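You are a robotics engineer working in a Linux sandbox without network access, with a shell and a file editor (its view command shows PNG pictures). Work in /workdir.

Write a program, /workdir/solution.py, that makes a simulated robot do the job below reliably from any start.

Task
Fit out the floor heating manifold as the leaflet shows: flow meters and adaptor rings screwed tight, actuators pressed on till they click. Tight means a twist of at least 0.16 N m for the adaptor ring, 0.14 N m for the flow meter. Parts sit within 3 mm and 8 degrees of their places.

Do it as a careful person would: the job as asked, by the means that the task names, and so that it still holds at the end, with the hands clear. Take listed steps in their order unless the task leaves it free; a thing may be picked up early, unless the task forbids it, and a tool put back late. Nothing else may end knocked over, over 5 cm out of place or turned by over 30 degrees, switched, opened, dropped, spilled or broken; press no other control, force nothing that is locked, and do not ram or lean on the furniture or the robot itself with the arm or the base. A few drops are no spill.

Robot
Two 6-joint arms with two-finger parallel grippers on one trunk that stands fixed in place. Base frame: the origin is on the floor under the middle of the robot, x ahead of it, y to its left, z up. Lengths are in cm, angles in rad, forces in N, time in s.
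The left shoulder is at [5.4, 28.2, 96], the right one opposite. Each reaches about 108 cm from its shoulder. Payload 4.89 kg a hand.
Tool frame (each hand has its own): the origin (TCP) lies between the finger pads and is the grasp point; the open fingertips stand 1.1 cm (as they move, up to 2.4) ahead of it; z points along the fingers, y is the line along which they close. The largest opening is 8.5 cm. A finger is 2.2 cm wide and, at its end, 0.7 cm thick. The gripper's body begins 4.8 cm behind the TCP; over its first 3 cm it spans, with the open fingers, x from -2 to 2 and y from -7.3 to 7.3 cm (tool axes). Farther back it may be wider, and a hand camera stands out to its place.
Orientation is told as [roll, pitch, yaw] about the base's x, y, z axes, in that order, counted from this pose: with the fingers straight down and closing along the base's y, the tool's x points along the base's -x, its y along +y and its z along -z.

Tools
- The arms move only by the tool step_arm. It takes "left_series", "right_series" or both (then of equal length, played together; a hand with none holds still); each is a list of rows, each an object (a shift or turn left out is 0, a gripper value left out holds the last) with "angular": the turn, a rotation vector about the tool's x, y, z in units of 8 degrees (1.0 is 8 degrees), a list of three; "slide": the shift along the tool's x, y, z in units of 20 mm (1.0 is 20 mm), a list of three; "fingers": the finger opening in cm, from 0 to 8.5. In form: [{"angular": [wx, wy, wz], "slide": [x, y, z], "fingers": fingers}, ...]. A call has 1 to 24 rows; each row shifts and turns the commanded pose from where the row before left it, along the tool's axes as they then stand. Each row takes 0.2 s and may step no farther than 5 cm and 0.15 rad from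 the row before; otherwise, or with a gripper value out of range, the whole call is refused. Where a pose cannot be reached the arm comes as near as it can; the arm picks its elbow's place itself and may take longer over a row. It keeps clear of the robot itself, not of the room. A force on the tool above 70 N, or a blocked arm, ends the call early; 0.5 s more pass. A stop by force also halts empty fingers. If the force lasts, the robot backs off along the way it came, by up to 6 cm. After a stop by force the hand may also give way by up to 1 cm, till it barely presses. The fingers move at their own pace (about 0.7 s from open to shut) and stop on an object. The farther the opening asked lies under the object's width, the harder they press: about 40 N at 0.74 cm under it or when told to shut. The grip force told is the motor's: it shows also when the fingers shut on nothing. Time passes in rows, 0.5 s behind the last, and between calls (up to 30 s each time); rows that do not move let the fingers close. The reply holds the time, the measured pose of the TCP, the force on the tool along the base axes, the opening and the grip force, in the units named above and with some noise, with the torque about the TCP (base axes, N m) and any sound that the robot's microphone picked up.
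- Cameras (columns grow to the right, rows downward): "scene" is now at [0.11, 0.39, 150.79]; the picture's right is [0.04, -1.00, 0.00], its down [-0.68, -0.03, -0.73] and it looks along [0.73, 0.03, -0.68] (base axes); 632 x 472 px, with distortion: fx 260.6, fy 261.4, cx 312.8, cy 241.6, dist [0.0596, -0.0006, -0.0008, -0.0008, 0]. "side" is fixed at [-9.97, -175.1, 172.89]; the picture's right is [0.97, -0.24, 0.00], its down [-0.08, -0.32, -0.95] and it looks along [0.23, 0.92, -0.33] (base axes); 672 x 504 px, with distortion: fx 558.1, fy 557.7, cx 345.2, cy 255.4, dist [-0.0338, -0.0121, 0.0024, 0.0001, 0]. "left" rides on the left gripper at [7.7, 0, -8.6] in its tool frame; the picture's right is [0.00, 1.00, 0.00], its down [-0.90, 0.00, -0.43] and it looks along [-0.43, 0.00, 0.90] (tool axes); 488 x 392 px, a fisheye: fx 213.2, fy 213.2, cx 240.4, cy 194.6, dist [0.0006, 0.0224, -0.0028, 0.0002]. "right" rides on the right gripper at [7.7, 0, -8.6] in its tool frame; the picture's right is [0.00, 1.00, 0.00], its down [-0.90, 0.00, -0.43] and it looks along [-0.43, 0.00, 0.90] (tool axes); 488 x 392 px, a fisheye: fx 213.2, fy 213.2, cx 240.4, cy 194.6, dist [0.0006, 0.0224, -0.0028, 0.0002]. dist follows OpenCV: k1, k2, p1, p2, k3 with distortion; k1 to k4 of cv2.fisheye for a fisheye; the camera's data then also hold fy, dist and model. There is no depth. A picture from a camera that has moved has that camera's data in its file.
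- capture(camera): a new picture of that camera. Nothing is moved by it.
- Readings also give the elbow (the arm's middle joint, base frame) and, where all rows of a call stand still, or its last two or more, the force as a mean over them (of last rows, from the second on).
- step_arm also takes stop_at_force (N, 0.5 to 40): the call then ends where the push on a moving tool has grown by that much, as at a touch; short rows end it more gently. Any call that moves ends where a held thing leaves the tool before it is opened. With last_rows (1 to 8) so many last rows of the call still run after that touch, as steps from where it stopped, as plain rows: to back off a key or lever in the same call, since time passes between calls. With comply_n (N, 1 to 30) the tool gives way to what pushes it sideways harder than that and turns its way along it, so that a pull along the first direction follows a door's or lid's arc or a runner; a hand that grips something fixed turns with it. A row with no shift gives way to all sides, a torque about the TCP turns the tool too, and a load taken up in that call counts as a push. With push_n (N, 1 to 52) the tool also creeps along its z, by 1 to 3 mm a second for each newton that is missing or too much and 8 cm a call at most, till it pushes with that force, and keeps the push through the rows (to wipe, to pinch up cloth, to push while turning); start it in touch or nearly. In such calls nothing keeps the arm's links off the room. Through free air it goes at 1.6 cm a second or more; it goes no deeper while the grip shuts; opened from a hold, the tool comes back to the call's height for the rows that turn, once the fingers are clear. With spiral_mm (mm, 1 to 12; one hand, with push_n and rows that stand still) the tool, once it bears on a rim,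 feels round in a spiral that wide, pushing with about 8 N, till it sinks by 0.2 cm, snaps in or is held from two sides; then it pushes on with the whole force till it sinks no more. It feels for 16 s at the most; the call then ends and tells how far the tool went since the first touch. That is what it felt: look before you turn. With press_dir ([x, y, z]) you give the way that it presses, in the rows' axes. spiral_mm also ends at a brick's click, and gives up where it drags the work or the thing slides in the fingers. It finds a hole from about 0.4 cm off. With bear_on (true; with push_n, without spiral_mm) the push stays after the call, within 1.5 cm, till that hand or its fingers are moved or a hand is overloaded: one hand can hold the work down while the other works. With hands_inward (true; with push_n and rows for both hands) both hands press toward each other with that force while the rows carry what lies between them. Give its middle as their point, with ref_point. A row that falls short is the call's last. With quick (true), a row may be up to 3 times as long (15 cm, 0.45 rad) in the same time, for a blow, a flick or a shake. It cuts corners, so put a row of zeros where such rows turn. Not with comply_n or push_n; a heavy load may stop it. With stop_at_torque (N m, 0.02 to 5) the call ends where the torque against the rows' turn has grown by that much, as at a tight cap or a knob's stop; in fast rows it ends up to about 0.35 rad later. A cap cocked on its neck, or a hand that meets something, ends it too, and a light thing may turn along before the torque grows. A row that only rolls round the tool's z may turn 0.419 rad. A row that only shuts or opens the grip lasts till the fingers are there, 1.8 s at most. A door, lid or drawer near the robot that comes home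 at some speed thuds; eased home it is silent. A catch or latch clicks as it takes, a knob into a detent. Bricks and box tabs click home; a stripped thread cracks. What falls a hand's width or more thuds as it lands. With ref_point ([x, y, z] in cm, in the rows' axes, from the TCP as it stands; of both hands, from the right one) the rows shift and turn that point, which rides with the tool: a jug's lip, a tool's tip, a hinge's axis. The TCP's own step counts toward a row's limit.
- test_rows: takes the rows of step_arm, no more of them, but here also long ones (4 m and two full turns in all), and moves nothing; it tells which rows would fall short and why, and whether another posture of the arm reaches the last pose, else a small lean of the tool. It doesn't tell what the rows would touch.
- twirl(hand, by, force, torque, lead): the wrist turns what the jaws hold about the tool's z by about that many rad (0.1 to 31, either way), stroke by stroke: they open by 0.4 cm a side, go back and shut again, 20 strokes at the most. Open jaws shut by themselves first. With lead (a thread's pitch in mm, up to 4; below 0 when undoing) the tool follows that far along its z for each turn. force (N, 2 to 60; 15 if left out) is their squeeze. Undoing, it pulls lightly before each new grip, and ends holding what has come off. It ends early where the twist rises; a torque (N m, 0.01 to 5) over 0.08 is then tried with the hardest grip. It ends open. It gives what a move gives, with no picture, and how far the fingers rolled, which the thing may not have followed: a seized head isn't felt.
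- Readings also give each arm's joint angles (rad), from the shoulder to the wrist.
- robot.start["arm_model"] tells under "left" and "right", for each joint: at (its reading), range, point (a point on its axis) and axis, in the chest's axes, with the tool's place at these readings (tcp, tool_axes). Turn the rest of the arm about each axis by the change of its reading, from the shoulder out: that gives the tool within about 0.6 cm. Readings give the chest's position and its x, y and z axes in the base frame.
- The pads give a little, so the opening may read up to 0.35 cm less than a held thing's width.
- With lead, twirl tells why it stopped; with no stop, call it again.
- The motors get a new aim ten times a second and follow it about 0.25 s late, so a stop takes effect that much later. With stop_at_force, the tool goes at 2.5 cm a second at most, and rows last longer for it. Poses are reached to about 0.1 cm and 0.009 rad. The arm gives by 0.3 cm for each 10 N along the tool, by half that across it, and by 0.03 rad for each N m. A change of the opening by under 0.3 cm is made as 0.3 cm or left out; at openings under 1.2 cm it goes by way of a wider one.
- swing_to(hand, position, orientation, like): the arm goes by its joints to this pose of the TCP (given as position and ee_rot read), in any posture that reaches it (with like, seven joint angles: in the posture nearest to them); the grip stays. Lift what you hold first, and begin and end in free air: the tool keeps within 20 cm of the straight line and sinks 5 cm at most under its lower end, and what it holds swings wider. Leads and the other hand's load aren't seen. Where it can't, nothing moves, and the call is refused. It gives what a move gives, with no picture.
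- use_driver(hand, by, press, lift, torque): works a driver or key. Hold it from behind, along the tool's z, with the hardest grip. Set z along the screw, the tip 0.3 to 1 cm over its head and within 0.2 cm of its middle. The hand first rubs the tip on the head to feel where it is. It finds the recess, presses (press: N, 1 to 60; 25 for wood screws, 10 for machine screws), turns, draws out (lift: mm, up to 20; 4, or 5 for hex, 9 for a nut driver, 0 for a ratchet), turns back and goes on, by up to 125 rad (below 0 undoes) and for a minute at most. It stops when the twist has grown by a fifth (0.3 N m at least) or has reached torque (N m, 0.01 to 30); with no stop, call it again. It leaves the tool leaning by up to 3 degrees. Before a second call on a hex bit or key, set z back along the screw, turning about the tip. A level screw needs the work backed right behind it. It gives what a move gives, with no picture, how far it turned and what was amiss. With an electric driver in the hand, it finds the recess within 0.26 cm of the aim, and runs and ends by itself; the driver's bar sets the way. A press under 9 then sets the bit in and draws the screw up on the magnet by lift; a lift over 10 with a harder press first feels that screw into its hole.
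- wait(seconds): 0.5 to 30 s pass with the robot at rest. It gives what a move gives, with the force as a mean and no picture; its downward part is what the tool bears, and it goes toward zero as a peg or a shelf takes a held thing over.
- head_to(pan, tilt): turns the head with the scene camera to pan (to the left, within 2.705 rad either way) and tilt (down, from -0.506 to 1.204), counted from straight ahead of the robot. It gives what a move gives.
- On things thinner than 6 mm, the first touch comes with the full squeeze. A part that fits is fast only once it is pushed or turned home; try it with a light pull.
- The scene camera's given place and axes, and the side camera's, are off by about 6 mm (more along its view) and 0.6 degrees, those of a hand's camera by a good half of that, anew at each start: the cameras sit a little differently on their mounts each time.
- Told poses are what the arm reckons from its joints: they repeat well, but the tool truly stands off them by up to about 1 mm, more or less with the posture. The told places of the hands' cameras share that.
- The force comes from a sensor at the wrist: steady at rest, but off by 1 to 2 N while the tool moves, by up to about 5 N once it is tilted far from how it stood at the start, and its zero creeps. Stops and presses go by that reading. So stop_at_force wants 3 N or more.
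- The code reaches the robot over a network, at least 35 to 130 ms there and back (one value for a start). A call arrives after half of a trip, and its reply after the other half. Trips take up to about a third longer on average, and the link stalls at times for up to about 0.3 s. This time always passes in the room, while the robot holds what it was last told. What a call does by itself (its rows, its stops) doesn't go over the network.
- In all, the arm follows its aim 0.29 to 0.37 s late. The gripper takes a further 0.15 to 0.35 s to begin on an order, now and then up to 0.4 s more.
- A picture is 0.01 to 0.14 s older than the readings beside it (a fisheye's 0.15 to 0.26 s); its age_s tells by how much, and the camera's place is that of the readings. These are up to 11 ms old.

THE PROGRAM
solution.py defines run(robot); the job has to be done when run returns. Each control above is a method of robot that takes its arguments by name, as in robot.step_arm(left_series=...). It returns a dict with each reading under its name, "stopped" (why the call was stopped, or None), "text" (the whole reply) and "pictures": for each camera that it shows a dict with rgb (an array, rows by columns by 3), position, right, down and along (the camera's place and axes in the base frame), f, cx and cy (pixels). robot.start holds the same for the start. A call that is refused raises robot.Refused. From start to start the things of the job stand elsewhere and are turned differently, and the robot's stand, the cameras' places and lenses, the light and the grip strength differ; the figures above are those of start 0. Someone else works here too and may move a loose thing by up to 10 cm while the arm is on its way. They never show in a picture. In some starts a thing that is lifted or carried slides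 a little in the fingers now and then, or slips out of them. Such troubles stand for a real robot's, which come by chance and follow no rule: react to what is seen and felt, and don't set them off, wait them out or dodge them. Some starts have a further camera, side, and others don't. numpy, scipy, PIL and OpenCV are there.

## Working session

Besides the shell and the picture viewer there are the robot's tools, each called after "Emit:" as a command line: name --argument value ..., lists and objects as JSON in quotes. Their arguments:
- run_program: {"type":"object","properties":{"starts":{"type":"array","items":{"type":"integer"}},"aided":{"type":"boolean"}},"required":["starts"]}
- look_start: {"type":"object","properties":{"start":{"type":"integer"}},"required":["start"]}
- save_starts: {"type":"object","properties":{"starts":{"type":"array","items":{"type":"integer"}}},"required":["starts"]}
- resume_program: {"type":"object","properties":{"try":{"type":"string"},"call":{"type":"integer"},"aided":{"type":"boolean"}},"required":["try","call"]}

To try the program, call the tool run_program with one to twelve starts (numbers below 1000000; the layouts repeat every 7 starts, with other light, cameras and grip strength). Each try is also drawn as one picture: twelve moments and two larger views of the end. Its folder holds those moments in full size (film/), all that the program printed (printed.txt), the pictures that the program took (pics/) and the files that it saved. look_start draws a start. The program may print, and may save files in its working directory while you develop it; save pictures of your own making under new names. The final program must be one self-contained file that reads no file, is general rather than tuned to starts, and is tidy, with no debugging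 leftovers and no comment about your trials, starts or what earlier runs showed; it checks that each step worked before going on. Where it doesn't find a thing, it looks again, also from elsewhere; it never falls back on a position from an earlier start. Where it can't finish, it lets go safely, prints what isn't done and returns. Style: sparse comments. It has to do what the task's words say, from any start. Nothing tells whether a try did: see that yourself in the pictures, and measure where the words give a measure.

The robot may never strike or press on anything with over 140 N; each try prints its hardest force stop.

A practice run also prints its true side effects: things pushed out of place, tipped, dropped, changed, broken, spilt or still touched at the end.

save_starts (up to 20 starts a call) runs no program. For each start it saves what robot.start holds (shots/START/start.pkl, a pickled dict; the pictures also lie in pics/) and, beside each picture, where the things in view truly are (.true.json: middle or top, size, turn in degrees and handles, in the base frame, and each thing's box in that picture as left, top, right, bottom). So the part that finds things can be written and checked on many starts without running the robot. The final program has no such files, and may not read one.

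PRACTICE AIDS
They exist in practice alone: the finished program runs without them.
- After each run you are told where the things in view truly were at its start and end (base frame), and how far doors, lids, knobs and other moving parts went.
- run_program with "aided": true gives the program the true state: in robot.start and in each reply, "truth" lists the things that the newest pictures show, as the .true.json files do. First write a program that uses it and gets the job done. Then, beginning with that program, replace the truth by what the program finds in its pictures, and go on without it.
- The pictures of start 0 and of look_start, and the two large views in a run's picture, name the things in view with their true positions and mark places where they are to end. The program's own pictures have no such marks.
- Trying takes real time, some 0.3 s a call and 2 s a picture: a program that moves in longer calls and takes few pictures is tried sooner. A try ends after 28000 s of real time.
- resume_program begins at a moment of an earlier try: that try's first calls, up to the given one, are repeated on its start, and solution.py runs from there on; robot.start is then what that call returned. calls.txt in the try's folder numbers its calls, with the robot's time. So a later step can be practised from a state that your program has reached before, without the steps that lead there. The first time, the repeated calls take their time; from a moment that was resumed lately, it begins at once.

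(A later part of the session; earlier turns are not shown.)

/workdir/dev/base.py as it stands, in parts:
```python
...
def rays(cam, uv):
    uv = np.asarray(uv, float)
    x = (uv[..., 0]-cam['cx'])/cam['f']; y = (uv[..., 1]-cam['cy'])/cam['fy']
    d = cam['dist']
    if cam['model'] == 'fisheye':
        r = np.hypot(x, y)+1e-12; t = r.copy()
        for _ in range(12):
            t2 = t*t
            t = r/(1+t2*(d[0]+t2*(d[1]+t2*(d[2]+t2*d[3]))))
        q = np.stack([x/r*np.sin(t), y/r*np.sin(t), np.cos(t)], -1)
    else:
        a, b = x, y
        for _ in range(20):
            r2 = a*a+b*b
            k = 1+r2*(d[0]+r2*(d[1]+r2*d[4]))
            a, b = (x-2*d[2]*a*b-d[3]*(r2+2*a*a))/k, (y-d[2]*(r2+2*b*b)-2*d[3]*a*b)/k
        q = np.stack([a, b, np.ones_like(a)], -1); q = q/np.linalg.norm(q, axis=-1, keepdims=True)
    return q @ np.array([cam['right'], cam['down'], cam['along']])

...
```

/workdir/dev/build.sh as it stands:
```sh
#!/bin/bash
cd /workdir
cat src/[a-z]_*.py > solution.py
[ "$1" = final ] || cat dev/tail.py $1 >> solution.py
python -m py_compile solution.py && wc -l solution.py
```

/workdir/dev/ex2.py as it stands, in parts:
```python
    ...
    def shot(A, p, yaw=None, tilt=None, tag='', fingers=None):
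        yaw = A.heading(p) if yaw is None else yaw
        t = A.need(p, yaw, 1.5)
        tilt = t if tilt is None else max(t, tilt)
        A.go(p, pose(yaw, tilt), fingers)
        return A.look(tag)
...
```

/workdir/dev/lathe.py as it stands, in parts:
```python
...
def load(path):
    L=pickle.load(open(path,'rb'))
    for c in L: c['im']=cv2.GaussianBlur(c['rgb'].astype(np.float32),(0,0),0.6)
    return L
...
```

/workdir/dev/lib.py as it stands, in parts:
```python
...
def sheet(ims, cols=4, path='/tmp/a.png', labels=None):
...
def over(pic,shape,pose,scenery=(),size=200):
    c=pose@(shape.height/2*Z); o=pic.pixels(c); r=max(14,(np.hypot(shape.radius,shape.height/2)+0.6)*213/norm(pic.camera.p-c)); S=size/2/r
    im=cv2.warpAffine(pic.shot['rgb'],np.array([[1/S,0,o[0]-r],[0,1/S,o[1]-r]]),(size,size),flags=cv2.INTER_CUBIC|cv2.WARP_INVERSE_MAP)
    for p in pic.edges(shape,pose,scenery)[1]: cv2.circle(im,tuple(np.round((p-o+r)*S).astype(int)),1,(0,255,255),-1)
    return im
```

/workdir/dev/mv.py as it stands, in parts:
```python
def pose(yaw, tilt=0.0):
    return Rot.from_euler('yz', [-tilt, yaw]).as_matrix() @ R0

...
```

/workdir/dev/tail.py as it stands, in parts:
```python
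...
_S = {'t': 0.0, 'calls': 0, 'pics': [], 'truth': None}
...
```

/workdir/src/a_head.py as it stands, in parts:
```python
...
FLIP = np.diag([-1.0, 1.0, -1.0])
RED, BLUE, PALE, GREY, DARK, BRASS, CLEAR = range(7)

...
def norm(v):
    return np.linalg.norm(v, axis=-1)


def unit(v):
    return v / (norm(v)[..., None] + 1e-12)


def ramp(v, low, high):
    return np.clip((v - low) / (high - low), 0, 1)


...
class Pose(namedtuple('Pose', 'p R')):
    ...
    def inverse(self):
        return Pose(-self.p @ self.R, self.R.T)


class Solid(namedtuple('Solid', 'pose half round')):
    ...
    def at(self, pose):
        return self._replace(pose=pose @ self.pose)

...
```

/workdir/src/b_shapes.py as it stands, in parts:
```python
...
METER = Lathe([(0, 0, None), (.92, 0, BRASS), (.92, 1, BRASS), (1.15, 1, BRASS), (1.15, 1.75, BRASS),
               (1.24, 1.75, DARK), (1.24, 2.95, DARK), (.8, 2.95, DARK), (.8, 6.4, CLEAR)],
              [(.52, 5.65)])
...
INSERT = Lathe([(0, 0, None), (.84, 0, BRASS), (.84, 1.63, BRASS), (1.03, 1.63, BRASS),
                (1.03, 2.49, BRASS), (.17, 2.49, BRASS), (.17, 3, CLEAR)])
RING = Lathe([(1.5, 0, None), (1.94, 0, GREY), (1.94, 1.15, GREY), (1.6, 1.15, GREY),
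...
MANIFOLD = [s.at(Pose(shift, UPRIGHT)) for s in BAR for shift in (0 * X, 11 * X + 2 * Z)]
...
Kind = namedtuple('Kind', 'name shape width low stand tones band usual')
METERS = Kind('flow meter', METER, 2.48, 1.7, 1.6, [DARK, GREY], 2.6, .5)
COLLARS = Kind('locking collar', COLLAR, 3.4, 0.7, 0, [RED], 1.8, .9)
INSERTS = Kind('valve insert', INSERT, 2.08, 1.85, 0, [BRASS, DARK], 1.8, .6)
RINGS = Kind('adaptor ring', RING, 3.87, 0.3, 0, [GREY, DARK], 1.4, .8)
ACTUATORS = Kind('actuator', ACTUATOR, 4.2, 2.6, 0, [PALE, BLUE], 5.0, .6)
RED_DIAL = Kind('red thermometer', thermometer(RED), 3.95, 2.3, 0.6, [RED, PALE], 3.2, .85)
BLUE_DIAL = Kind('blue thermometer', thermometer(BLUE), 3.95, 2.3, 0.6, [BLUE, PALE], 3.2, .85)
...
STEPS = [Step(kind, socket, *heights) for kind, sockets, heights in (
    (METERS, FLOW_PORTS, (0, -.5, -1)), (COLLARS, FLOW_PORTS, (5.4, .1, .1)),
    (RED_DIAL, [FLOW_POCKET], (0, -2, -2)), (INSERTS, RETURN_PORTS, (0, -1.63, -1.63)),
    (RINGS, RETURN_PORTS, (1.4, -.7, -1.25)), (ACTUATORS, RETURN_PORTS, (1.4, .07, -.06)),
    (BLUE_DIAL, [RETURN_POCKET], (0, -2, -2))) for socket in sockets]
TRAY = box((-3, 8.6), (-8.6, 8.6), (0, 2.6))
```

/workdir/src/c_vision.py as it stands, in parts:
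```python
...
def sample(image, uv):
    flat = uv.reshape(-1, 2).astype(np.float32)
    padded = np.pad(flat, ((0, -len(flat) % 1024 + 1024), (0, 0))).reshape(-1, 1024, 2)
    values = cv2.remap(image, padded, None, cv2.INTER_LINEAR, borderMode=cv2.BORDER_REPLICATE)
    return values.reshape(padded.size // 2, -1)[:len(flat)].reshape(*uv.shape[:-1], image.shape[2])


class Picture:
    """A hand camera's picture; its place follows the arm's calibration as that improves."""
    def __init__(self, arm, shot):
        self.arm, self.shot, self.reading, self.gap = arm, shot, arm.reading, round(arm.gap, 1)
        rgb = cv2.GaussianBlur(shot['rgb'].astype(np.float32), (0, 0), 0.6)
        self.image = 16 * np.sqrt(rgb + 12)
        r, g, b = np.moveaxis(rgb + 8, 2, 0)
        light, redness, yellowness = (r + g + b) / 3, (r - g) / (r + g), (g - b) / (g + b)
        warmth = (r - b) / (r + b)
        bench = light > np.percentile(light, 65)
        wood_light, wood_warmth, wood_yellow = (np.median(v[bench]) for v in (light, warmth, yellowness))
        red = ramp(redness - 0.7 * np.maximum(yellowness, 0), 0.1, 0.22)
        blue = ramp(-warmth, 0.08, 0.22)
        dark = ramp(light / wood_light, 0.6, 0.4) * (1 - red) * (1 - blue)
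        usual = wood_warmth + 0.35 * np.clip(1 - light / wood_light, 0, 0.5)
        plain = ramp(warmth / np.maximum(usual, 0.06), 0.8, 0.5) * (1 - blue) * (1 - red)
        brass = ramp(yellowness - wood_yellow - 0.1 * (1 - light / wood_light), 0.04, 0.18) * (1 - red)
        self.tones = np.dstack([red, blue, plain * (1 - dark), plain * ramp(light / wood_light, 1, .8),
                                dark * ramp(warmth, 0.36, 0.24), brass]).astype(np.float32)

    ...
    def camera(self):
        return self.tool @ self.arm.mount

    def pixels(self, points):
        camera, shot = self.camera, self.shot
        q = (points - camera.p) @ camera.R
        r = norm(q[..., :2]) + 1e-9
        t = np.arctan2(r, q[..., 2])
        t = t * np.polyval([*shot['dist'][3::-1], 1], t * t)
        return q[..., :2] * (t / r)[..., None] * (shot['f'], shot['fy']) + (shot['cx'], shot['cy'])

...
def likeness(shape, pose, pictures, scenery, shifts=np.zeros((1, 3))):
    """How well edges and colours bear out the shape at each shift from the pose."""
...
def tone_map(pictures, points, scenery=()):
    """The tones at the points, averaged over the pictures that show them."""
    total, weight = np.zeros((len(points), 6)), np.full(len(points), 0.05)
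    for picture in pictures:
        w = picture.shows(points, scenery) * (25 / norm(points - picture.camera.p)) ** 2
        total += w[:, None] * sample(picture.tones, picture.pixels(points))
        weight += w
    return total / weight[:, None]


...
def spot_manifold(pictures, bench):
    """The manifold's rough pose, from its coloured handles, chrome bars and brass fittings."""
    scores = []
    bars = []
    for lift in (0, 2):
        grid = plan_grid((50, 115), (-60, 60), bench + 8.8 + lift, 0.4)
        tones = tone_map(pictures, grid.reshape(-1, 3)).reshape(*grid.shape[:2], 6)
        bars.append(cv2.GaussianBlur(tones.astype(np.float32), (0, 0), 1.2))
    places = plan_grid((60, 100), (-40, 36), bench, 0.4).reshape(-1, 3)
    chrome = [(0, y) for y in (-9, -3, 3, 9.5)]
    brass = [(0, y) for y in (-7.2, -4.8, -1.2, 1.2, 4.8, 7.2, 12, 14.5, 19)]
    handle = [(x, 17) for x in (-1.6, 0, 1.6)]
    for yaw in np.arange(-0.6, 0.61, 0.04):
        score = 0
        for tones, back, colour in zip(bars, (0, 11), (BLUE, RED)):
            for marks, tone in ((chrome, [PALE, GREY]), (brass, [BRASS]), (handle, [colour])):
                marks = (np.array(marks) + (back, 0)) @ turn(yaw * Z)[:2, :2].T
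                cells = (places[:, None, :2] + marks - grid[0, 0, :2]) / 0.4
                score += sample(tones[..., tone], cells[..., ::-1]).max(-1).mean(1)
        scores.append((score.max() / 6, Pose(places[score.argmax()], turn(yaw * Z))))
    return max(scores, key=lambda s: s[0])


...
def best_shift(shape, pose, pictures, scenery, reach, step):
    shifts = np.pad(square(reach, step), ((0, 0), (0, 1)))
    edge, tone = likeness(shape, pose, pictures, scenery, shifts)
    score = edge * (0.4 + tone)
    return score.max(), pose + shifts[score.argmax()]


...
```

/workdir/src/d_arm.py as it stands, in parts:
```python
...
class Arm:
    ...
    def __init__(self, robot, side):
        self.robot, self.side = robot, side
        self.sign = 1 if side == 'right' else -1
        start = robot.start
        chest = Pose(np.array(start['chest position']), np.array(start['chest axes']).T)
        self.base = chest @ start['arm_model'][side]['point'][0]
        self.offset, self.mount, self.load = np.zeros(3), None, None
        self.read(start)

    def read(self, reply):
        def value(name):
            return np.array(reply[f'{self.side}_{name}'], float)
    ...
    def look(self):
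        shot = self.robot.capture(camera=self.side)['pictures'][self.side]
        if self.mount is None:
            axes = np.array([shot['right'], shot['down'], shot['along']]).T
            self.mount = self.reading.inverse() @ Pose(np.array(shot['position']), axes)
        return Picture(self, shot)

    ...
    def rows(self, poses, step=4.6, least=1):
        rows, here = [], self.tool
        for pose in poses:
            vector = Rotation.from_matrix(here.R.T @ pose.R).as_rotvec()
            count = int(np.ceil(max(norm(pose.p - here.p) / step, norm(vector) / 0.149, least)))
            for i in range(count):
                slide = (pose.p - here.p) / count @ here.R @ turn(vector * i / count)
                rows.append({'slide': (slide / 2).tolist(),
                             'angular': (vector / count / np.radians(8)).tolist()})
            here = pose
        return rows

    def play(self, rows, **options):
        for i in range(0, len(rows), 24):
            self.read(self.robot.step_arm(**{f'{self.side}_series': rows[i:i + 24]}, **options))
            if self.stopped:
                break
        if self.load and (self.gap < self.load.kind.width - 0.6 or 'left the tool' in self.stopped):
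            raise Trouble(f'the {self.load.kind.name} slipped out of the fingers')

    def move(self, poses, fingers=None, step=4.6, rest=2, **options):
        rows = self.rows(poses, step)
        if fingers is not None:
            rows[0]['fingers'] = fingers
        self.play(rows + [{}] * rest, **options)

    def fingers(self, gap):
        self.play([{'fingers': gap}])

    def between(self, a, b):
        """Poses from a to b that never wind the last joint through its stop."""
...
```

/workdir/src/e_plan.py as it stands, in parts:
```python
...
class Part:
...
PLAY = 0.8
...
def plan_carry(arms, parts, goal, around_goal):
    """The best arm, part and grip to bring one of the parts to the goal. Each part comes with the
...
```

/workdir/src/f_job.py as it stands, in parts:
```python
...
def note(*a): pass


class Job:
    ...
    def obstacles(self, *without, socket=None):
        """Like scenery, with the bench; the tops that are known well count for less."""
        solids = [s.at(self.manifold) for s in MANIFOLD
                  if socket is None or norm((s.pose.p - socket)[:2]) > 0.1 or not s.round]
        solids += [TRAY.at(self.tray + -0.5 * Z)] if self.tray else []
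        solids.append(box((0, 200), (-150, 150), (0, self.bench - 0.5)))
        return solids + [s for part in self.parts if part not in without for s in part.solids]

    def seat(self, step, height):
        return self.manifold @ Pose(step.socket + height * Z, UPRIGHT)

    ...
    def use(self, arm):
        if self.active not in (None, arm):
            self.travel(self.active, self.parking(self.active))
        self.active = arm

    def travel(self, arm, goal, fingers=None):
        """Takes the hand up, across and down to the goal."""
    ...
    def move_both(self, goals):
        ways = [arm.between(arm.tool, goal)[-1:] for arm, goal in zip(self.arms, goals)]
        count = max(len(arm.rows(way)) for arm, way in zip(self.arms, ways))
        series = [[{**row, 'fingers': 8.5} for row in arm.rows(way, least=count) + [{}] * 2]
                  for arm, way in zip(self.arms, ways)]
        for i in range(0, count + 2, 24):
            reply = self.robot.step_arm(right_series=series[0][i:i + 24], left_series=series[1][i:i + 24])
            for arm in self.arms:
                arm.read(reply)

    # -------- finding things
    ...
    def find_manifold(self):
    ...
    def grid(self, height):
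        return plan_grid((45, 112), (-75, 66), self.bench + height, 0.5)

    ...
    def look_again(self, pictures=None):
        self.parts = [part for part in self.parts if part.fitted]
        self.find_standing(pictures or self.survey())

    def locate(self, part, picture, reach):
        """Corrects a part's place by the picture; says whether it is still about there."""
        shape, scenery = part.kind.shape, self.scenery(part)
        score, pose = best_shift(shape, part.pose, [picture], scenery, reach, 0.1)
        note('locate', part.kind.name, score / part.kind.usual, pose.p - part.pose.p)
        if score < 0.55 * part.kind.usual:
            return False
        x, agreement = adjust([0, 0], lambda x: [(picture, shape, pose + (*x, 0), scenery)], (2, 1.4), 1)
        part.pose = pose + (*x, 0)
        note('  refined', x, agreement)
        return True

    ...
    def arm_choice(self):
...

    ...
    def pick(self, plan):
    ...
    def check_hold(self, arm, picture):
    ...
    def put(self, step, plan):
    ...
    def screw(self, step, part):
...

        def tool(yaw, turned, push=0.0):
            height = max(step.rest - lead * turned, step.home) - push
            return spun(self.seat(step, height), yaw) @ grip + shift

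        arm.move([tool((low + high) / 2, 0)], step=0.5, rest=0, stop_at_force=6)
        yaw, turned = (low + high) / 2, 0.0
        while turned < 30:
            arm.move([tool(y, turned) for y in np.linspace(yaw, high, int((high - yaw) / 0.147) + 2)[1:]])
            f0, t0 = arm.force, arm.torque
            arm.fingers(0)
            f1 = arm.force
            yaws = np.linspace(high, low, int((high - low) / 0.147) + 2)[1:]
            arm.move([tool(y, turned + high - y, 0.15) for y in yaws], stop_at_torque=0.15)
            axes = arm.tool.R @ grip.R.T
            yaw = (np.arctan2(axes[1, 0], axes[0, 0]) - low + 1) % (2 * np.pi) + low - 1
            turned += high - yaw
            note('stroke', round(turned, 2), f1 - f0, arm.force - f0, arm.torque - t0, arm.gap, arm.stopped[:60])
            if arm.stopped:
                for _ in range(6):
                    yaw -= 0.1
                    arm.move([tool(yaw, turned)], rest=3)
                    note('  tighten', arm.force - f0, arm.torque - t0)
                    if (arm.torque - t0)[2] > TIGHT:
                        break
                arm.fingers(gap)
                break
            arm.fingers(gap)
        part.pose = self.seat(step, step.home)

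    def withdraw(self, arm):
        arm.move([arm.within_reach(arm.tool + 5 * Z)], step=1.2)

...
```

```bash
cd /workdir/runs; grep -A3 'p33 hold' 011_start0/notes.txt | cut -c1-260; grep 'p98' 011_start3/notes.txt | cut -c1-330; grep -h 'heard\|left the' 011_*/notes.txt | cut -c1-200; echo; cut -c1-150 011_start4/notes.txt | grep -v 'reply.*force on the tool\|refined\|socket' | sed 's/stopped in.*force on.*/STOP/' | awk '!/found/ || $NF<0.85' | tail -n 62 | head -50
```

```text
 443.7 #198 p33 hold [-0.05 -0.03  0.05] 0.72
 472.1 #219 p43 found actuator [86.4  29.2  74.02] 1.28
 472.1 #219 p43 found actuator [90.1  36.5  74.02] 1.1
 472.1 #219 p43 found locking collar [ 73.   -26.3   74.02] 1.09
1246.4 #539 p98 hold [-0.05 -0.18 -0.02] 0.57
1246.4 #539 p98 socket [-0.02  0.  ] 0.76
1249.1 #540 p98     [reply] stopped in row 9 (left hand): the force on the tool changed by as much as was asked; the commanded pose now li heard: snap
1249.1 #540 p98 put [-0.1   0.08  0.04] [-2.6  1.5 -5.9] stopped in row 9 (left hand): the force on the tool changed by as much as was asked; the commanded pose now lies on the row's line, as far along as the tool got
1252.2 #541 p98 press [-0.19  0.16 -0.  ] [-9.5  6.5 32.6] head pan, tilt: [-0.07, 0.572]
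  94.2 #49 p23     [reply] stopped in row 4 (right hand): the held thing left the tool; the commanded pose is now the measured one 
1222.4 #525 p94     [reply] None heard: snap
1222.4 #525 p94 press [-0.18  0.04 -0.1 ] [-9.6  4.1 34.3] heard: snap
1249.1 #540 p98     [reply] stopped in row 9 (left hand): the force on the tool changed by as much as was asked; the commanded pose now li heard: snap
1283.2 #556 p102     [reply] None heard: snap
1283.2 #556 p102 press [-0.07  0.1  -0.09] [-9.6  3.7 35. ] heard: snap

 301.2 #125 p30 stroke 13.06 [-12.   -2.2   1.1] [-12.8  -2.8   2.8] [-0.2   0.2   0.03] 2.48 
 314.1 #129 p30 stroke 15.67 [-14.2  -4.3   2.6] [-13.   -4.7   3.7] [0.01 0.29 0.03] 2.44 
 326.6 #133 p30 stroke 18.27 [-12.7  -2.8   2.4] [-12.8  -2.1   4.2] [-0.03  0.3   0.01] 2.44 
 338.9 #137 p30     [reply] stopped in row 17 (right hand): the torque grew by the amount asked; the commanded pose is now the measured on 
 338.9 #137 p30 stroke 20.41 [-14.6  -3.5   1. ] [ 4.9 -0.4  1.7] [-0.03 -0.14 -0.23] 2.44 stopped in row 17 (right hand): the torque grew by the amou
 340.4 #138 p30   tighten [ 1.9 -2.6 -1.7] [ 0.03 -0.19  0.25]
 341.9 #139 p30   tighten [ 3.7 -3.4 -3.4] [-0.1  -0.11  0.54]
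 345.1 #142 p31 verify 0.0 1.19 [ 0.01 -0.03  0.  ]
 345.1 #142 p31 plan flow meter right 0.24 tilt 0.18 1
 348.3 #144 p32 locate flow meter 0.96 [0.1 0.  0. ]
 353.7 #146 p32 at grip [-0.02 -0.06  0.  ] [-0.1 -0.7  0.4] 
 355.0 #147 p32 gripped 2.48 [ 0.1 -0.8  0.6]
 356.1 #149 p33 hold [-0.09  0.15  0.07] 0.72
 361.4 #152 p34 hold [-0.08  0.11  0.09] 0.73
 363.8 #153 p34 put [-0.01  0.06  0.  ] [0.1 0.1 1.5] STOP
 365.1 #154 p34 strokes right 0.14 -0.32 1.13
 380.5 #161 p35 stroke 1.46 [-1.1  0.1 -0.3] [-0.1  2.3  2.6] [0.   0.   0.03] 2.44 
 389.4 #165 p35 stroke 2.9 [ 0.2 -0.5  0.1] [-0.5 -1.5  3.4] [0.09 0.   0.05] 2.48 
 399.1 #169 p35 stroke 4.35 [-1.7  0.6  0.5] [-3.7  1.1  3.3] [0.03 0.06 0.03] 2.48 
 409.0 #173 p35 stroke 5.8 [-3.9  1.3 -0.1] [-4.2  1.4  0.3] [0.03 0.16 0.03] 2.44 
 418.3 #177 p35 stroke 7.25 [-5.2  1.9  1.5] [-5.   3.2  3.6] [-0.1   0.29  0.02] 2.48 
 427.6 #181 p35 stroke 8.7 [-7.4  1.7  1.3] [-10.1   3.2   0.5] [0.19 0.15 0.03] 2.48 
 436.9 #185 p35 stroke 10.15 [-9.2  3.2  1.6] [-7.6  5.8  4.2] [-0.21  0.22  0.02] 2.44 
 446.6 #189 p35 stroke 11.6 [-11.2   2.3   1.3] [-10.8   3.3   0.5] [0.23 0.27 0.03] 2.48 
 456.0 #193 p35 stroke 13.05 [-8.4  1.7  1.1] [-10.3   2.9   5. ] [0.11 0.16 0.03] 2.44 
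 465.9 #197 p35 stroke 14.5 [-10.2   1.9   0.9] [-13.7   1.9   2.4] [0.12 0.21 0.04] 2.44 
 475.9 #201 p35 stroke 15.95 [-9.7  2.7  3.3] [-9.9  1.9  6.6] [0.15 0.33 0.08] 2.48 
 486.2 #205 p35 stroke 17.4 [-12.    2.2   3.1] [-16.8   2.1   1.2] [ 0.11  0.18 -0.01] 2.48 
 497.1 #209 p35 stroke 18.84 [-11.9   3.1   2.4] [-10.9   1.6   4.5] [-0.03  0.21  0.05] 2.48 
 507.6 #213 p35 stroke 20.3 [-13.2   2.8   2.5] [-11.7   3.9   2.4] [0.21 0.24 0.03] 2.44 
 517.8 #217 p35 stroke 21.75 [-9.8  3.   2.2] [-12.8   2.9   3.5] [0.06 0.12 0.04] 2.44 
 527.7 #221 p35 stroke 23.2 [-13.1   2.4   2.2] [-12.    3.4   1.3] [0.31 0.17 0.04] 2.48 
 537.6 #225 p35 stroke 24.65 [-14.3   2.8   2.5] [-18.9   2.1   5.1] [-0.04  0.12 -0.03] 2.44 
 547.3 #229 p35 stroke 26.1 [-13.5   2.    3.4] [-7.8  1.6  1.6] [0.15 0.13 0.06] 2.48 
 557.0 #233 p35 stroke 27.55 [-14.4   2.3   3.2] [-15.2   3.6   4. ] [ 0.16  0.21 -0.01] 2.44 
 566.7 #237 p35 stroke 29.01 [-12.2   2.6   1.5] [-7.5  2.5  0.8] [0.18 0.01 0.04] 2.44 
 576.6 #241 p35 stroke 30.46 [-14.6   1.2   3.7] [-18.9   2.6   4.4] [-0.03  0.23 -0.04] 2.44 
 580.9 #244 p36 verify 0.3 1.22 [-0.   -0.07  0.  ]
 580.9 #244 p36 plan locking collar right 0.1 tilt 0.06 1
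 585.6 #247 p37 locate locking collar 1.02 [ 0.  -0.1  0. ]
 592.1 #249 p37 at grip [-0.05 -0.01  0.07] [0.5 0.3 0. ] 
 593.4 #250 p37 gripped 3.41 [0.  0.5 0.4]
 594.5 #252 p38 hold [-0.11  0.24  0.05] 0.84
 599.9 #255 p39 hold [-0.14  0.28  0.06] 0.77
 605.0 #256 p39 put [-0.01 -0.06  0.11] [-0.6  0.5  1.5] STOP
 608.4 #259 p40 verify 0.15 1.07 [0.05 0.02 0.  ]
 608.4 #259 p40 plan locking collar right 0.18 tilt 0.12 1
 611.1 #261 p41 locate locking collar 1.0 [0.  0.1 0. ]
 617.7 #263 p41 at grip [ 0.04 -0.04 -0.02] [ 0.   0.  -0.1] 
 619.2 #264 p41 gripped 3.35 [ 0.  -0.1  0. ]
```

```bash
cd /workdir/runs; cut -c1-150 011_start1/notes.txt | grep -v 'reply.*force on the tool\|refined\|socket\|stroke ' | sed 's/stopped in.*force on.*/STOP/' | awk '!/found/ || $NF<0.85' | grep -A70 'plan valve insert' | head -80; cat 004_start0/printed.txt | grep -B3 -A3 'left the' | cut -c1-250
```

```text
 658.6 #280 p52 plan valve insert left 0.0 tilt 0.0 1
 661.3 #282 p53 locate valve insert 0.54 [-0.1  0.   0. ]
 684.1 #301 p63 found adaptor ring [84.9  51.1  73.94] 0.83
 684.1 #301 p63 found actuator [96.4  37.2  73.94] 0.79
 684.1 #301 p63 found valve insert [84.2  15.3  73.94] 0.75
 684.1 #301 p63 plan valve insert left 0.1 tilt 0.0 1
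 695.6 #303 p64 locate valve insert 0.56 [0. 0. 0.]
 701.9 #305 p64 at grip [-0.01 -0.02 -0.04] [-0.1 -0.6 -0.7] 
 703.2 #306 p64 gripped 2.07 [ 0.2 -0.6 -0.5]
 704.4 #308 p65 hold [-0.06 -0.01  0.08] 0.7
 709.1 #311 p66 hold [-0.14  0.07  0.07] 0.6
 712.2 #312 p66 put [ 0.01 -0.03 -0.04] [0.  0.6 1.5] STOP
 715.8 #315 p67 verify -0.1 0.51 [-0.01 -0.    0.  ]
 715.8 #315 p67 plan valve insert left 0.0 tilt 0.0 1
 719.0 #317 p68 locate valve insert 0.6 [ 0.2 -0.2  0. ]
 725.3 #319 p68 at grip [ 0.03 -0.02  0.  ] [ 0.3  0.3 -0.2] 
 726.9 #320 p68 gripped 2.07 [ 0.4  0.2 -0.1]
 728.0 #322 p69 hold [-0.07  0.03  0.09] 0.6
 733.2 #325 p70 hold [-0.13  0.1   0.1 ] 0.56
 736.3 #326 p70 put [0.01 0.   0.  ] [ 0.5 -0.5  1.4] STOP
 740.2 #329 p71 verify -0.15 0.55 [-0.01  0.02  0.  ]
 740.2 #329 p71 plan valve insert left 0.39 tilt 0.12 1
 745.3 #331 p72 locate valve insert 0.0 [-1. -1.  0.]
 768.7 #350 p82 found adaptor ring [84.9  50.9  73.94] 0.83
 768.7 #350 p82 found actuator [96.4  37.   73.94] 0.79
 768.7 #350 p82 found valve insert [73.5  49.5  73.94] 0.78
 768.7 #350 p82 plan valve insert left 0.1 tilt 0.0 1
 780.9 #352 p83 locate valve insert 0.53 [-0.1  0.   0. ]
 803.3 #371 p93 found actuator [96.4  37.   73.94] 0.81
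 803.3 #371 p93 found valve insert [73.5  49.5  73.94] 0.75
 803.3 #371 p93 plan adaptor ring left 0.1 tilt 0.0 1
 815.5 #373 p94 locate adaptor ring 0.76 [0. 0. 0.]
 822.4 #375 p94 at grip [ 0.03 -0.07  0.1 ] [0.1 0.4 0.1] 
 824.6 #376 p94 gripped 3.84 [0.5 0.3 2.4]
 825.8 #378 p95 hold [0.04 0.05 0.01] 0.74
 831.0 #381 p96 hold [0.04 0.04 0.02] 0.72
 834.3 #382 p96 put [ 0.03 -0.05  0.07] [-0.5 -0.5  0.5] STOP
 835.7 #383 p96 strokes left 0.0 -1.35 1.55
 935.4 #414 p97     [reply] stopped in row 10 (left hand): the torque grew by the amount asked; the commanded pose is now the measured one 
 936.9 #415 p97   tighten [-0.1 -0.1  0.9] [ 0.   -0.05  0.26]
 938.5 #416 p97   tighten [ 1.5 -2.8 -0.3] [-0.01  0.    0.3 ]
 942.7 #419 p98 verify -0.05 0.84 [-0. -0.  0.]
 942.7 #419 p98 plan adaptor ring left 0.0 tilt 0.0 1
 946.2 #421 p99 locate adaptor ring 0.73 [0.  0.1 0. ]
 953.1 #423 p99 at grip [ 0.03  0.04 -0.11] [-0.2 -0.1 -1. ] 
 955.1 #424 p99 gripped 3.76 [-0.2  0.  -1. ]
 956.3 #426 p100 hold [ 0.03 -0.15 -0.01] 0.71
 961.9 #429 p101 hold [ 0.03 -0.17 -0.01] 0.68
 965.5 #430 p101 put [ 0.04 -0.03 -0.19] [-1.4  0.3  6.3] 
 967.3 #431 p101 strokes left 0.0 -1.28 1.62
1068.0 #462 p102     [reply] stopped in row 11 (left hand): the torque grew by the amount asked; the commanded pose is now the measured one 
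1069.6 #463 p102   tighten [6.7 0.3 0.3] [ 0.18 -0.18  0.29]
1073.5 #466 p103 verify -0.05 0.83 [0.02 0.01 0.  ]
1073.5 #466 p103 plan adaptor ring left 0.0 tilt 0.0 1
1077.1 #468 p104 locate adaptor ring 0.76 [-0.1  0.1  0. ]
1084.0 #470 p104 at grip [-0.01 -0.04 -0.09] [0.2 0.6 0. ] 
1085.5 #471 p104 gripped 3.76 [0.2 0.7 0. ]
1086.7 #473 p105 hold [-0.1  -0.12 -0.01] 0.76
1091.9 #476 p106 hold [-0.11 -0.12 -0.02] 0.68
1095.0 #477 p106 put [0.02 0.03 0.38] [-0.2 -0.3  1.3] STOP
1118.3 #496 p116 found actuator [92.4  46.5  73.94] 0.83
1118.3 #496 p116 found actuator [96.6  37.   73.94] 0.79
1118.3 #496 p116 found valve insert [84.2  15.3  73.94] 0.78
1118.3 #496 p116 end 78.02
down t 9.0 p [ 98.298 -24.334  79.996] rpy [-0.007 -0.3    0.054] F [-1.5  0.6  5.4] T [-0.28  0.05 -0.07] gap 4.04 gf 0.4 
grip t 11.4 p [ 98.268 -24.314  79.716] rpy [ 0.005 -0.302  0.051] F [-0.3  0.1 -1.2] T [ 0.   -0.06 -0.03] gap 2.48 gf 32.9 
[('flow meter', [98.8, -24.4, 78.8], -101.0, 0, [75.6, 82.1])]
stopped stopped in row 3 (right hand): the held thing left the tool; the commanded pose is now the measured one
lift t 13.7 p [ 98.288 -24.314  82.646] rpy [ 0.004 -0.302  0.051] F [-0.1 -0.6 -1.4] T [ 0.09  0.   -0.01] gap 1.6 gf 1.5 stopped in row 3 (right hand): the held thing left the tool; the commanded pose is now the measured one
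[('flow meter', [98.8, -24.4, 79.2], -102.0, 0, [76.0, 82.4])] [ 98.74 -24.27  78.5 ]
over t 19.3 p [90.028 -7.864 91.166] rpy [-0.017 -0.302  0.239] F [ 1.1 -8.   3.2] T [-0.46 -0.25 -0.15] gap 2.12 gf 23.8 
[('flow meter', [91.1, -8.5, 87.7], -107.0, 25, [84.0, 91.3])] [90.49 -7.82 87.03]
--
0 [90.73 -7.25 86.64] [ 3.1 -6.2 27.3] [-0.19 -0.62 -0.11]  [('flow meter', [91.7, -7.4, 87.6], -66.0, 28, [84.0, 91.3])]
0 [90.7  -7.25 86.47] [ 3.2 -5.1 23.9] [-0.35 -0.59 -0.15]  [('flow meter', [91.7, -7.4, 87.6], -68.0, 28, [84.0, 91.3])]
0 [90.36 -6.91 85.41] [ 1.9 -1.   9.5] [ 0.06 -0.24 -0.06]  [('flow meter', [91.3, -6.6, 87.7], -50.0, 26, [84.1, 91.2])]
stopped stopped in row 2 (right hand): the held thing left the tool; the commanded pose is now the measured one
0 [90.27 -7.04 84.59] [ 0.1 -0.3 -0.2] [ 0.04  0.04 -0.02] stopped in row 2 (right hand): the held thing left the tool; the commanded pose is now the measured one []
0 [90.28 -7.04 84.58] [ 0.3 -0.3 -0.2] [ 0.03  0.06 -0.02] heard: thud []
0 [90.32 -7.03 84.62] [ 0.6  0.3 -0.3] [-0.02  0.1  -0.04]  []
0 [90.32 -7.02 84.61] [ 0.5  0.3 -0.6] [-0.03  0.06 -0.05]  []
```

```bash
cd /workdir/dev; cat >> lib.py <<'EOF'
KIND={k.name:k for k in [METERS,COLLARS,RED_DIAL,BLUE_DIAL,INSERTS,RINGS,ACTUATORS]}
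class LA:
    def __init__(s,c,last):
        s.side=c['side']; s.offset=last['offset']; s.mount=Pose(*last['mount']); s.reading=Pose(c['p'],c['R']); s.gap=c['gap']
def runpics(name,idx=None):
    L=pickle.load(open('/workdir/runs/%s/log.pkl'%name,'rb')); last={c['side']:c for c in L}
    return {i:Picture(LA(c,last[c['side']]),c) for i,c in enumerate(L) if idx is None or i in idx}
def state(pic):
    c=pic.shot; M=Pose(*c['manifold']); parts=[Part(KIND[n],Pose(*p),f) for n,p,f,h in c['parts'] if not h]
    return M,parts
def scen(pic,*without):
    M,parts=state(pic); c=pic.shot
    return [s.at(M) for s in MANIFOLD]+([TRAY.at(Pose(*c['tray']))] if c['tray'] else [])+[s for q in parts if all(norm(q.pose.p-w)>0.5 for w in without) for s in q.solids]
def crop(pic,c,r,size=200):
    o=pic.pixels(c); r=r*213/norm(pic.camera.p-c); S=size/2/r
    return cv2.warpAffine(pic.shot['rgb'],np.array([[1/S,0,o[0]-r],[0,1/S,o[1]-r]]),(size,size),flags=cv2.INTER_CUBIC|cv2.WARP_INVERSE_MAP)
EOF
cat > t6.py <<'EOF'
from lib import *
ims=[]
for run,idx in (('011_start3',[65,66,67,68]),('011_start1',[64,65,66,67])):
    P=runpics(run,idx); row=[];row2=[]
    for i,p in P.items():
        M,parts=state(p)
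        if p.shot['load']: pose=p.tool@Pose(*p.shot['load'][1])
        else: pose=min((q for q in parts if q.kind is INSERTS),key=lambda q:norm(q.pose.p-p.tool.p)).pose
        row.append(crop(p,pose@(1.5*Z),np.hypot(1.03,1.5)+.6,280)); row2.append(over(p,INSERT,pose,(),280))
    ims+=row+row2
sheet(ims,4)
EOF
python t6.py
```

```text
(no output)
```

View /tmp/a.png

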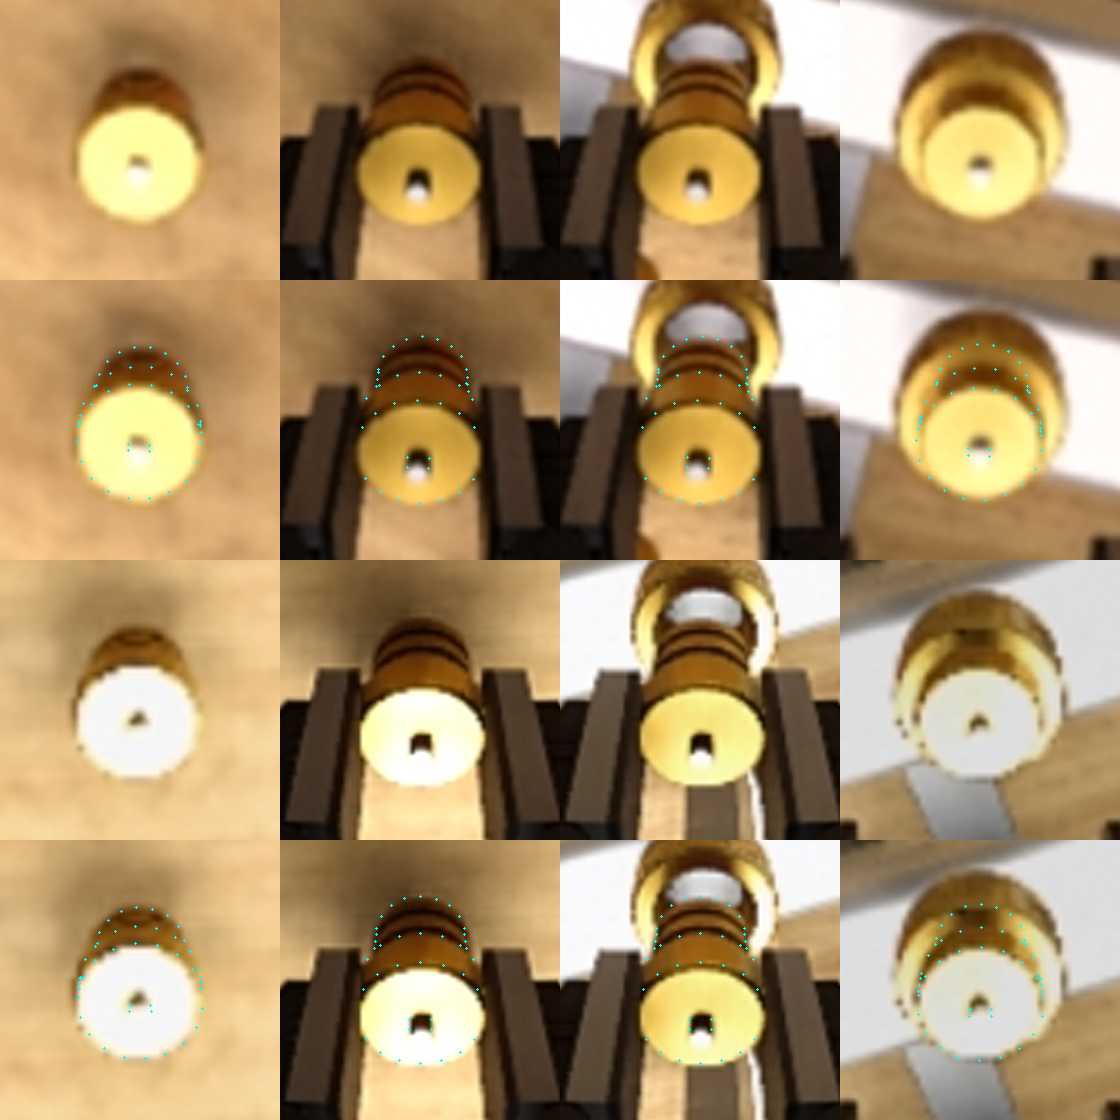

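```bash
cd /workdir/dev; cat > t7.py <<'EOF'
from lib import *
import matplotlib; matplotlib.use('Agg')
EOF
python -c "import matplotlib" 2>&1; cat > t7.py <<'EOF'
from lib import *
# unwrap: sample the plane through the axis that faces the camera (silhouette) 
def sil(p,pose,r=2.5,z0=-1.2,z1=4,px=60):
    e=pose.inverse()@p.camera.p; u=unit(np.cross(Z,e))
    xs=np.arange(-r,r,1/px); zs=np.arange(z1,z0,-1/px)
    pts=xs[None,:,None]*u+zs[:,None,None]*Z
    return sample(p.shot['rgb'],p.pixels(pose@pts))
def front(p,pose,r,zs):
    e=pose.inverse()@p.camera.p; u=unit(e*(1,1,0))
    return sample(p.shot['rgb'].astype(np.float32),p.pixels(pose@(r*u+zs[:,None]*Z))).mean(1)
zs=np.arange(-0.5,2.7,0.1); print(np.round(zs*10).astype(int))
for run,idx in (('011_start3',[66,70,74]),('011_start1',[65,69])):
    for i,p in runpics(run,idx).items():
        pose=p.tool@Pose(*p.shot['load'][1])
        t=[t for t in p.shot['truth'] if 'insert' in t['name']]; t=min(t,key=lambda t:norm(np.array(t['centre'])-pose.p))
        print(front(p,pose,.84,zs).round().astype(int), np.array(t['centre'])-pose.p)
EOF
python t7.py; python - <<'EOF'
import pickle
L=pickle.load(open('/workdir/runs/011_start3/log.pkl','rb'))
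print(L[66]['truth'][:3])
EOF
```

```text
Traceback (most recent call last):
  File "<string>", line 1, in <module>
    import matplotlib
ModuleNotFoundError: No module named 'matplotlib'
[-5 -4 -3 -2 -1  0  1  2  3  4  5  6  7  8  9 10 11 12 13 14 15 16 17 18 19 20 21 22 23 24 25 26]
[ 70  71  72  69  63  53  45  35  24  17  16  23  36  41  39  28  27  37  50  56  57  57  57  58  60  60  54  56  82 125 154 152] [-0.05 -0.05  1.59]
[ 67  66  62  60  59  55  47  40  44  30  20  23  39  47  47  37  21  27  44  62  65  64  64  65  67  69  64  46  42  95 138 139] [0.03 0.03 1.57]
[ 58  58  55  55  54  50  40  33  36  25  17  19  32  39  38  29  17  22  38  52  52  53  53  53  54  55  53  43  59 106 135 135] [-0.05  0.03  1.53]
[ 78  78  77  74  77  66  46  33  27  20  13  11  26  36  37  33  22  17  31  46  52  53  54  57  59  62  68  68  64 158 242 250] [-0.    0.09  1.59]
[ 71  72  73  71  72  67  57  52  45  30  19  24  45  57  53  34  17  23  47  60  59  60  62  64  64  67  70  60  61 160 244 245] [-0.07  0.07  1.55]
[{'name': 'valve insert', 'centre': [67.7, 36.3, 75.5], 'size': [2.1, 2.1, 3.0], 'yaw': -84.0, 'tilt': 0, 'foot_top_z': [74.0, 77.0]}, {'name': 'locking collar', 'centre': [90.5, 4.4, 86.4], 'size': [3.3, 3.3, 2.2], 'yaw': -90.0, 'tilt': 0, 'foot_top_z': [85.3, 87.5]}, {'name': 'valve insert', 'centre': [72.3, 31.0, 75.5], 'size': [2.1, 2.1, 3.0], 'yaw': -107.0, 'tilt': 0, 'foot_top_z': [74.0, 77.0]}]
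```

```bash
cd /workdir; python - <<'EOF'
import re
p='src/d_arm.py'; s=open(p).read()
s=s.replace("""        self.read(start)

    def read""","""        self.read(start)
        self.aim = self.tool

    def read""")
s=s.replace("""        rows, here = [], self.tool
        for pose in poses:""","""        rows, here = [], self.aim
        for pose in poses:""")
s=s.replace("""            if self.stopped:
                break
        if self.load""","""            if self.stopped:
                self.aim = self.tool
                break
        if self.load""")
s=s.replace("""    def move(self, poses, fingers=None, step=4.6, rest=2, **options):
        rows = self.rows(poses, step)
""","""    def move(self, poses, fingers=None, step=4.6, rest=2, chained=False, **options):
        \"\"\"Goes through the poses. In touch with something the hand stands off its aim, so such
        moves are chained to the last aim rather than counted from the reading.\"\"\"
        if not chained:
            self.aim = self.tool
        rows = self.rows(poses, step)
        self.aim = poses[-1]
""")
open(p,'w').write(s)
p='src/f_job.py'; s=open(p).read()
s=s.replace("""        ways = [arm.between(arm.tool, goal)[-1:]""","""        for arm in self.arms:
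            arm.aim = arm.tool
        ways = [arm.between(arm.tool, goal)[-1:]""")
s=s.replace("""int((high - yaw) / 0.147) + 2)[1:]])""","""int((high - yaw) / 0.147) + 2)[1:]], chained=True)
            e0 = arm.tool.p - arm.aim.p""")
s=s.replace("""0.15) for y in yaws], stop_at_torque=0.15)""","""0.4) for y in yaws], chained=True, stop_at_torque=0.15)""")
s=s.replace("""arm.move([tool(yaw, turned)], rest=3)""","""arm.move([tool(yaw, turned, 0.2)], rest=3, chained=True)""")
s=s.replace("yaw -= 0.1\n","yaw -= 0.05\n").replace("for _ in range(6):\n                    yaw","for _ in range(12):\n                    yaw")
s=s.replace("note('stroke', round(turned, 2), f1","note('stroke', round(turned, 2), e0, f1")
open(p,'w').write(s)

p='src/a_head.py'; s=open(p).read()
s=s.replace("RED, BLUE, PALE, GREY, DARK, BRASS, CLEAR = range(7)","RED, BLUE, PALE, GREY, DARK, BRASS, GLOSS, SOOT, CLEAR = range(9)")
open(p,'w').write(s)
p='src/b_shapes.py'; s=open(p).read()
s=s.replace("(.8, 2.95, DARK), (.8, 6.4, CLEAR)]","(.8, 2.95, SOOT), (.8, 6.4, CLEAR)]")
s=s.replace("""(1.03, 2.49, BRASS), (.17, 2.49, BRASS), (.17, 3, CLEAR)])""","""(1.03, 2.49, BRASS), (.17, 2.49, GLOSS), (.17, 3, CLEAR)], [(.86, .66)])""")
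open(p,'w').write(s)
p='src/c_vision.py'; s=open(p).read()
s=s.replace("""        self.tones = np.dstack([red, blue, plain * (1 - dark), plain * ramp(light / wood_light, 1, .8),
                                dark * ramp(warmth, 0.36, 0.24), brass]).astype(np.float32)""","""        grey, black = plain * ramp(light / wood_light, 1, .8), dark * ramp(warmth, 0.36, 0.24)
        self.tones = np.dstack([red, blue, plain * (1 - dark), grey, black, brass,
                                np.maximum(brass, plain * ramp(light / wood_light, .95, 1.1)),
                                np.maximum(plain, black)]).astype(np.float32)""")
s=s.replace("np.zeros((len(points), 6))","np.zeros((len(points), CLEAR))").replace("*grid.shape[:2], 6)","*grid.shape[:2], -1)")
open(p,'w').write(s)
EOF
cd dev; cat > t8.py <<'EOF'
from lib import *
# hover pictures: score at the part, and on the empty bench
import re,collections
R=collections.defaultdict(list)
for run in sys.argv[1:]:
    idx=[(int(m[1]),m[2]) for m in re.finditer(r'p(\d+) locate ([a-z ]+?) \d',open('/workdir/runs/%s/notes.txt'%run).read())]
    P=runpics(run,[i for i,_ in idx])
    for i,n in idx:
        p=P[i]; k=KIND[n]; M,parts=state(p)
        q=min((q for q in parts if q.kind is k and not q.fitted),key=lambda q:norm((q.pose.p-p.tool.p)[:2]))
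        sc=scen(p,q.pose.p)
        v,pose=best_shift(k.shape,q.pose,[p],sc,1.0,0.1); e,t=likeness(k.shape,pose,[p],sc)[:,0]
        f=max(best_shift(k.shape,q.pose+d,[p],sc+q.solids,1.0,0.1)[0] for d in ((4,0,0),(-4,0,0),(0,4,0),(0,-4,0)))
        R[n].append('%.2f(%.2f,%.2f)/%.2f'%(v,e,t,f))
for n in R: print(n,KIND[n].usual,' '.join(R[n]))
EOF
python t8.py 011_start0 011_start1 011_start3 011_start4
```

```text
flow meter 0.5 0.55(0.52,0.65)/0.23 0.58(0.56,0.65)/0.26 0.60(0.56,0.67)/0.14 0.60(0.56,0.67)/0.24 0.62(0.58,0.69)/0.31 0.65(0.61,0.67)/0.08 0.53(0.54,0.58)/0.19 0.53(0.54,0.58)/0.20 0.55(0.53,0.63)/0.21 0.59(0.57,0.65)/0.17 0.49(0.51,0.56)/0.20 0.48(0.49,0.58)/0.20 0.51(0.50,0.62)/0.26
locking collar 0.9 1.00(0.75,0.93)/0.09 0.97(0.73,0.93)/0.10 1.00(0.75,0.94)/0.11 0.92(0.69,0.92)/0.25 0.94(0.71,0.92)/0.13 0.96(0.72,0.93)/0.13 0.92(0.69,0.93)/0.13 0.90(0.68,0.93)/0.09 0.91(0.69,0.93)/0.11
red thermometer 0.85 0.92(0.69,0.95)/0.12 0.93(0.69,0.94)/0.12
valve insert 0.6 0.76(0.60,0.86)/0.06 0.78(0.60,0.86)/0.06 0.81(0.63,0.87)/0.09 0.00(0.00,0.00)/0.11 0.75(0.57,0.91)/0.06 0.50(0.61,0.43)/0.06 0.50(0.62,0.41)/0.07 0.52(0.63,0.43)/0.07
adaptor ring 0.8 0.61(0.62,0.58)/0.10 0.58(0.66,0.49)/0.10 0.61(0.60,0.62)/0.08 0.79(0.67,0.78)/0.10 0.76(0.65,0.77)/0.10 0.82(0.68,0.82)/0.11
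actuator 0.6 0.65(0.50,0.90)/0.08 0.69(0.52,0.90)/0.09 0.63(0.49,0.87)/0.09
blue thermometer 0.85 0.98(0.75,0.91)/0.13
```

```bash
cd /workdir; sed -i "s/2.6, .5)/2.6, .56)/; s/\[GREY, DARK\], 1.4, .8)/[GREY, DARK], 1.4, .7)/; s/\[BRASS, DARK\], 1.8, .6)/[GLOSS, DARK], 2.2, .6)/" src/b_shapes.py
sed -i "s/if score < 0.55 \* part.kind.usual/if score < 0.6 * part.kind.usual/" src/f_job.py
cat >> dev/tail.py <<'EOF'


def _truth(kind, pose):
    """Where the nearest true thing of that kind is, relative to the pose."""
    mid = pose @ (kind.shape.height / 2 * Z)
    ts = [t for t in _S['truth'] or () if kind.name in t['name']]
    if not ts:
        return 'no truth'
    t = min(ts, key=lambda t: norm(np.array(t['centre']) - mid))
    return 'TRUE %s tilt %s yaw %s' % (np.round(np.array(t['centre']) - mid, 2), t['tilt'], t['yaw'])
EOF
cat > dev/exp1.py <<'EOF'


def _exp(self):
    self.look_again(self.find_manifold())
    note('parts', len(self.parts))
    order = [STEPS[i] for i in (7, 10, 3, 13, 0, 6, 8, 11, 4, 14, 1, 16, 9, 12, 5, 15, 2)]
    used = []
    for step in order:
        parts = [(p, self.obstacles(p), not p.kind.stand) for p in self.parts
                 if p.kind is step.kind and not any(norm(p.pose.p - u) < 1.5 for u in used)]
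        plan = parts and plan_carry(self.arm_choice(), parts, self.seat(step, step.rest), self.obstacles(socket=step.socket))
        if not plan:
            note('NOPLAN', step.kind.name)
            continue
        arm, part = plan.arm, plan.part
        before = part.pose.p
        used.append(before)
        try:
            self.pick(plan)
            self.travel(arm, plan.put[0] + (step.clear - step.rest + 0.8) * Z)
            pic = arm.look()
            self.check_hold(arm, pic)
            note('over', step.kind.name, arm.gap, _truth(part.kind, arm.tool @ arm.hold))
            way = [p + (part.pose.p - before) for p in plan.pick]
            self.travel(arm, way[-1] + 2.5 * Z)
            pic = arm.look()
            note('back', step.kind.name, arm.gap, _truth(part.kind, arm.tool @ arm.hold))
            arm.move(way[::-1], step=0.5, stop_at_force=4)
            arm.load = None
            arm.fingers(part.kind.width + PLAY)
            self.withdraw(arm)
        except Trouble as trouble:
            note('TROUBLE', str(trouble), part.pose.p, 'tool', arm.tool.p, arm.gap)
            arm.load = None
            arm.look()
            note('   now', _truth(part.kind, part.pose))
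            arm.fingers(min(arm.gap + 1, 8.5))
            self.withdraw(arm)
            arm.look()
            note('   then', _truth(part.kind, part.pose))
            self.look_again()
            note('parts', len(self.parts))
    self.use(None)


Job.run = _exp
EOF
dev/build.sh dev/exp1.py; cd dev; python t2.py 0 1 3 5 7 2>&1 | cut -c1-200
```

```text
1206 solution.py
start 0
Traceback (most recent call last):
  File "/workdir/dev/t2.py", line 21, in <module>
    for c in blobs(tm,g,k.shape.radius,14):
             ~~~~~^^^^^^^^^^^^^^^^^^^^^^^^
  File "/workdir/src/c_vision.py", line 229, in blobs
    return grid[peaks][np.argsort(-level[peaks])[:count]]
           ~~~~^^^^^^^
IndexError: boolean index did not match indexed array along axis 0; size of axis is 92 but size of corresponding boolean axis is 22816
```

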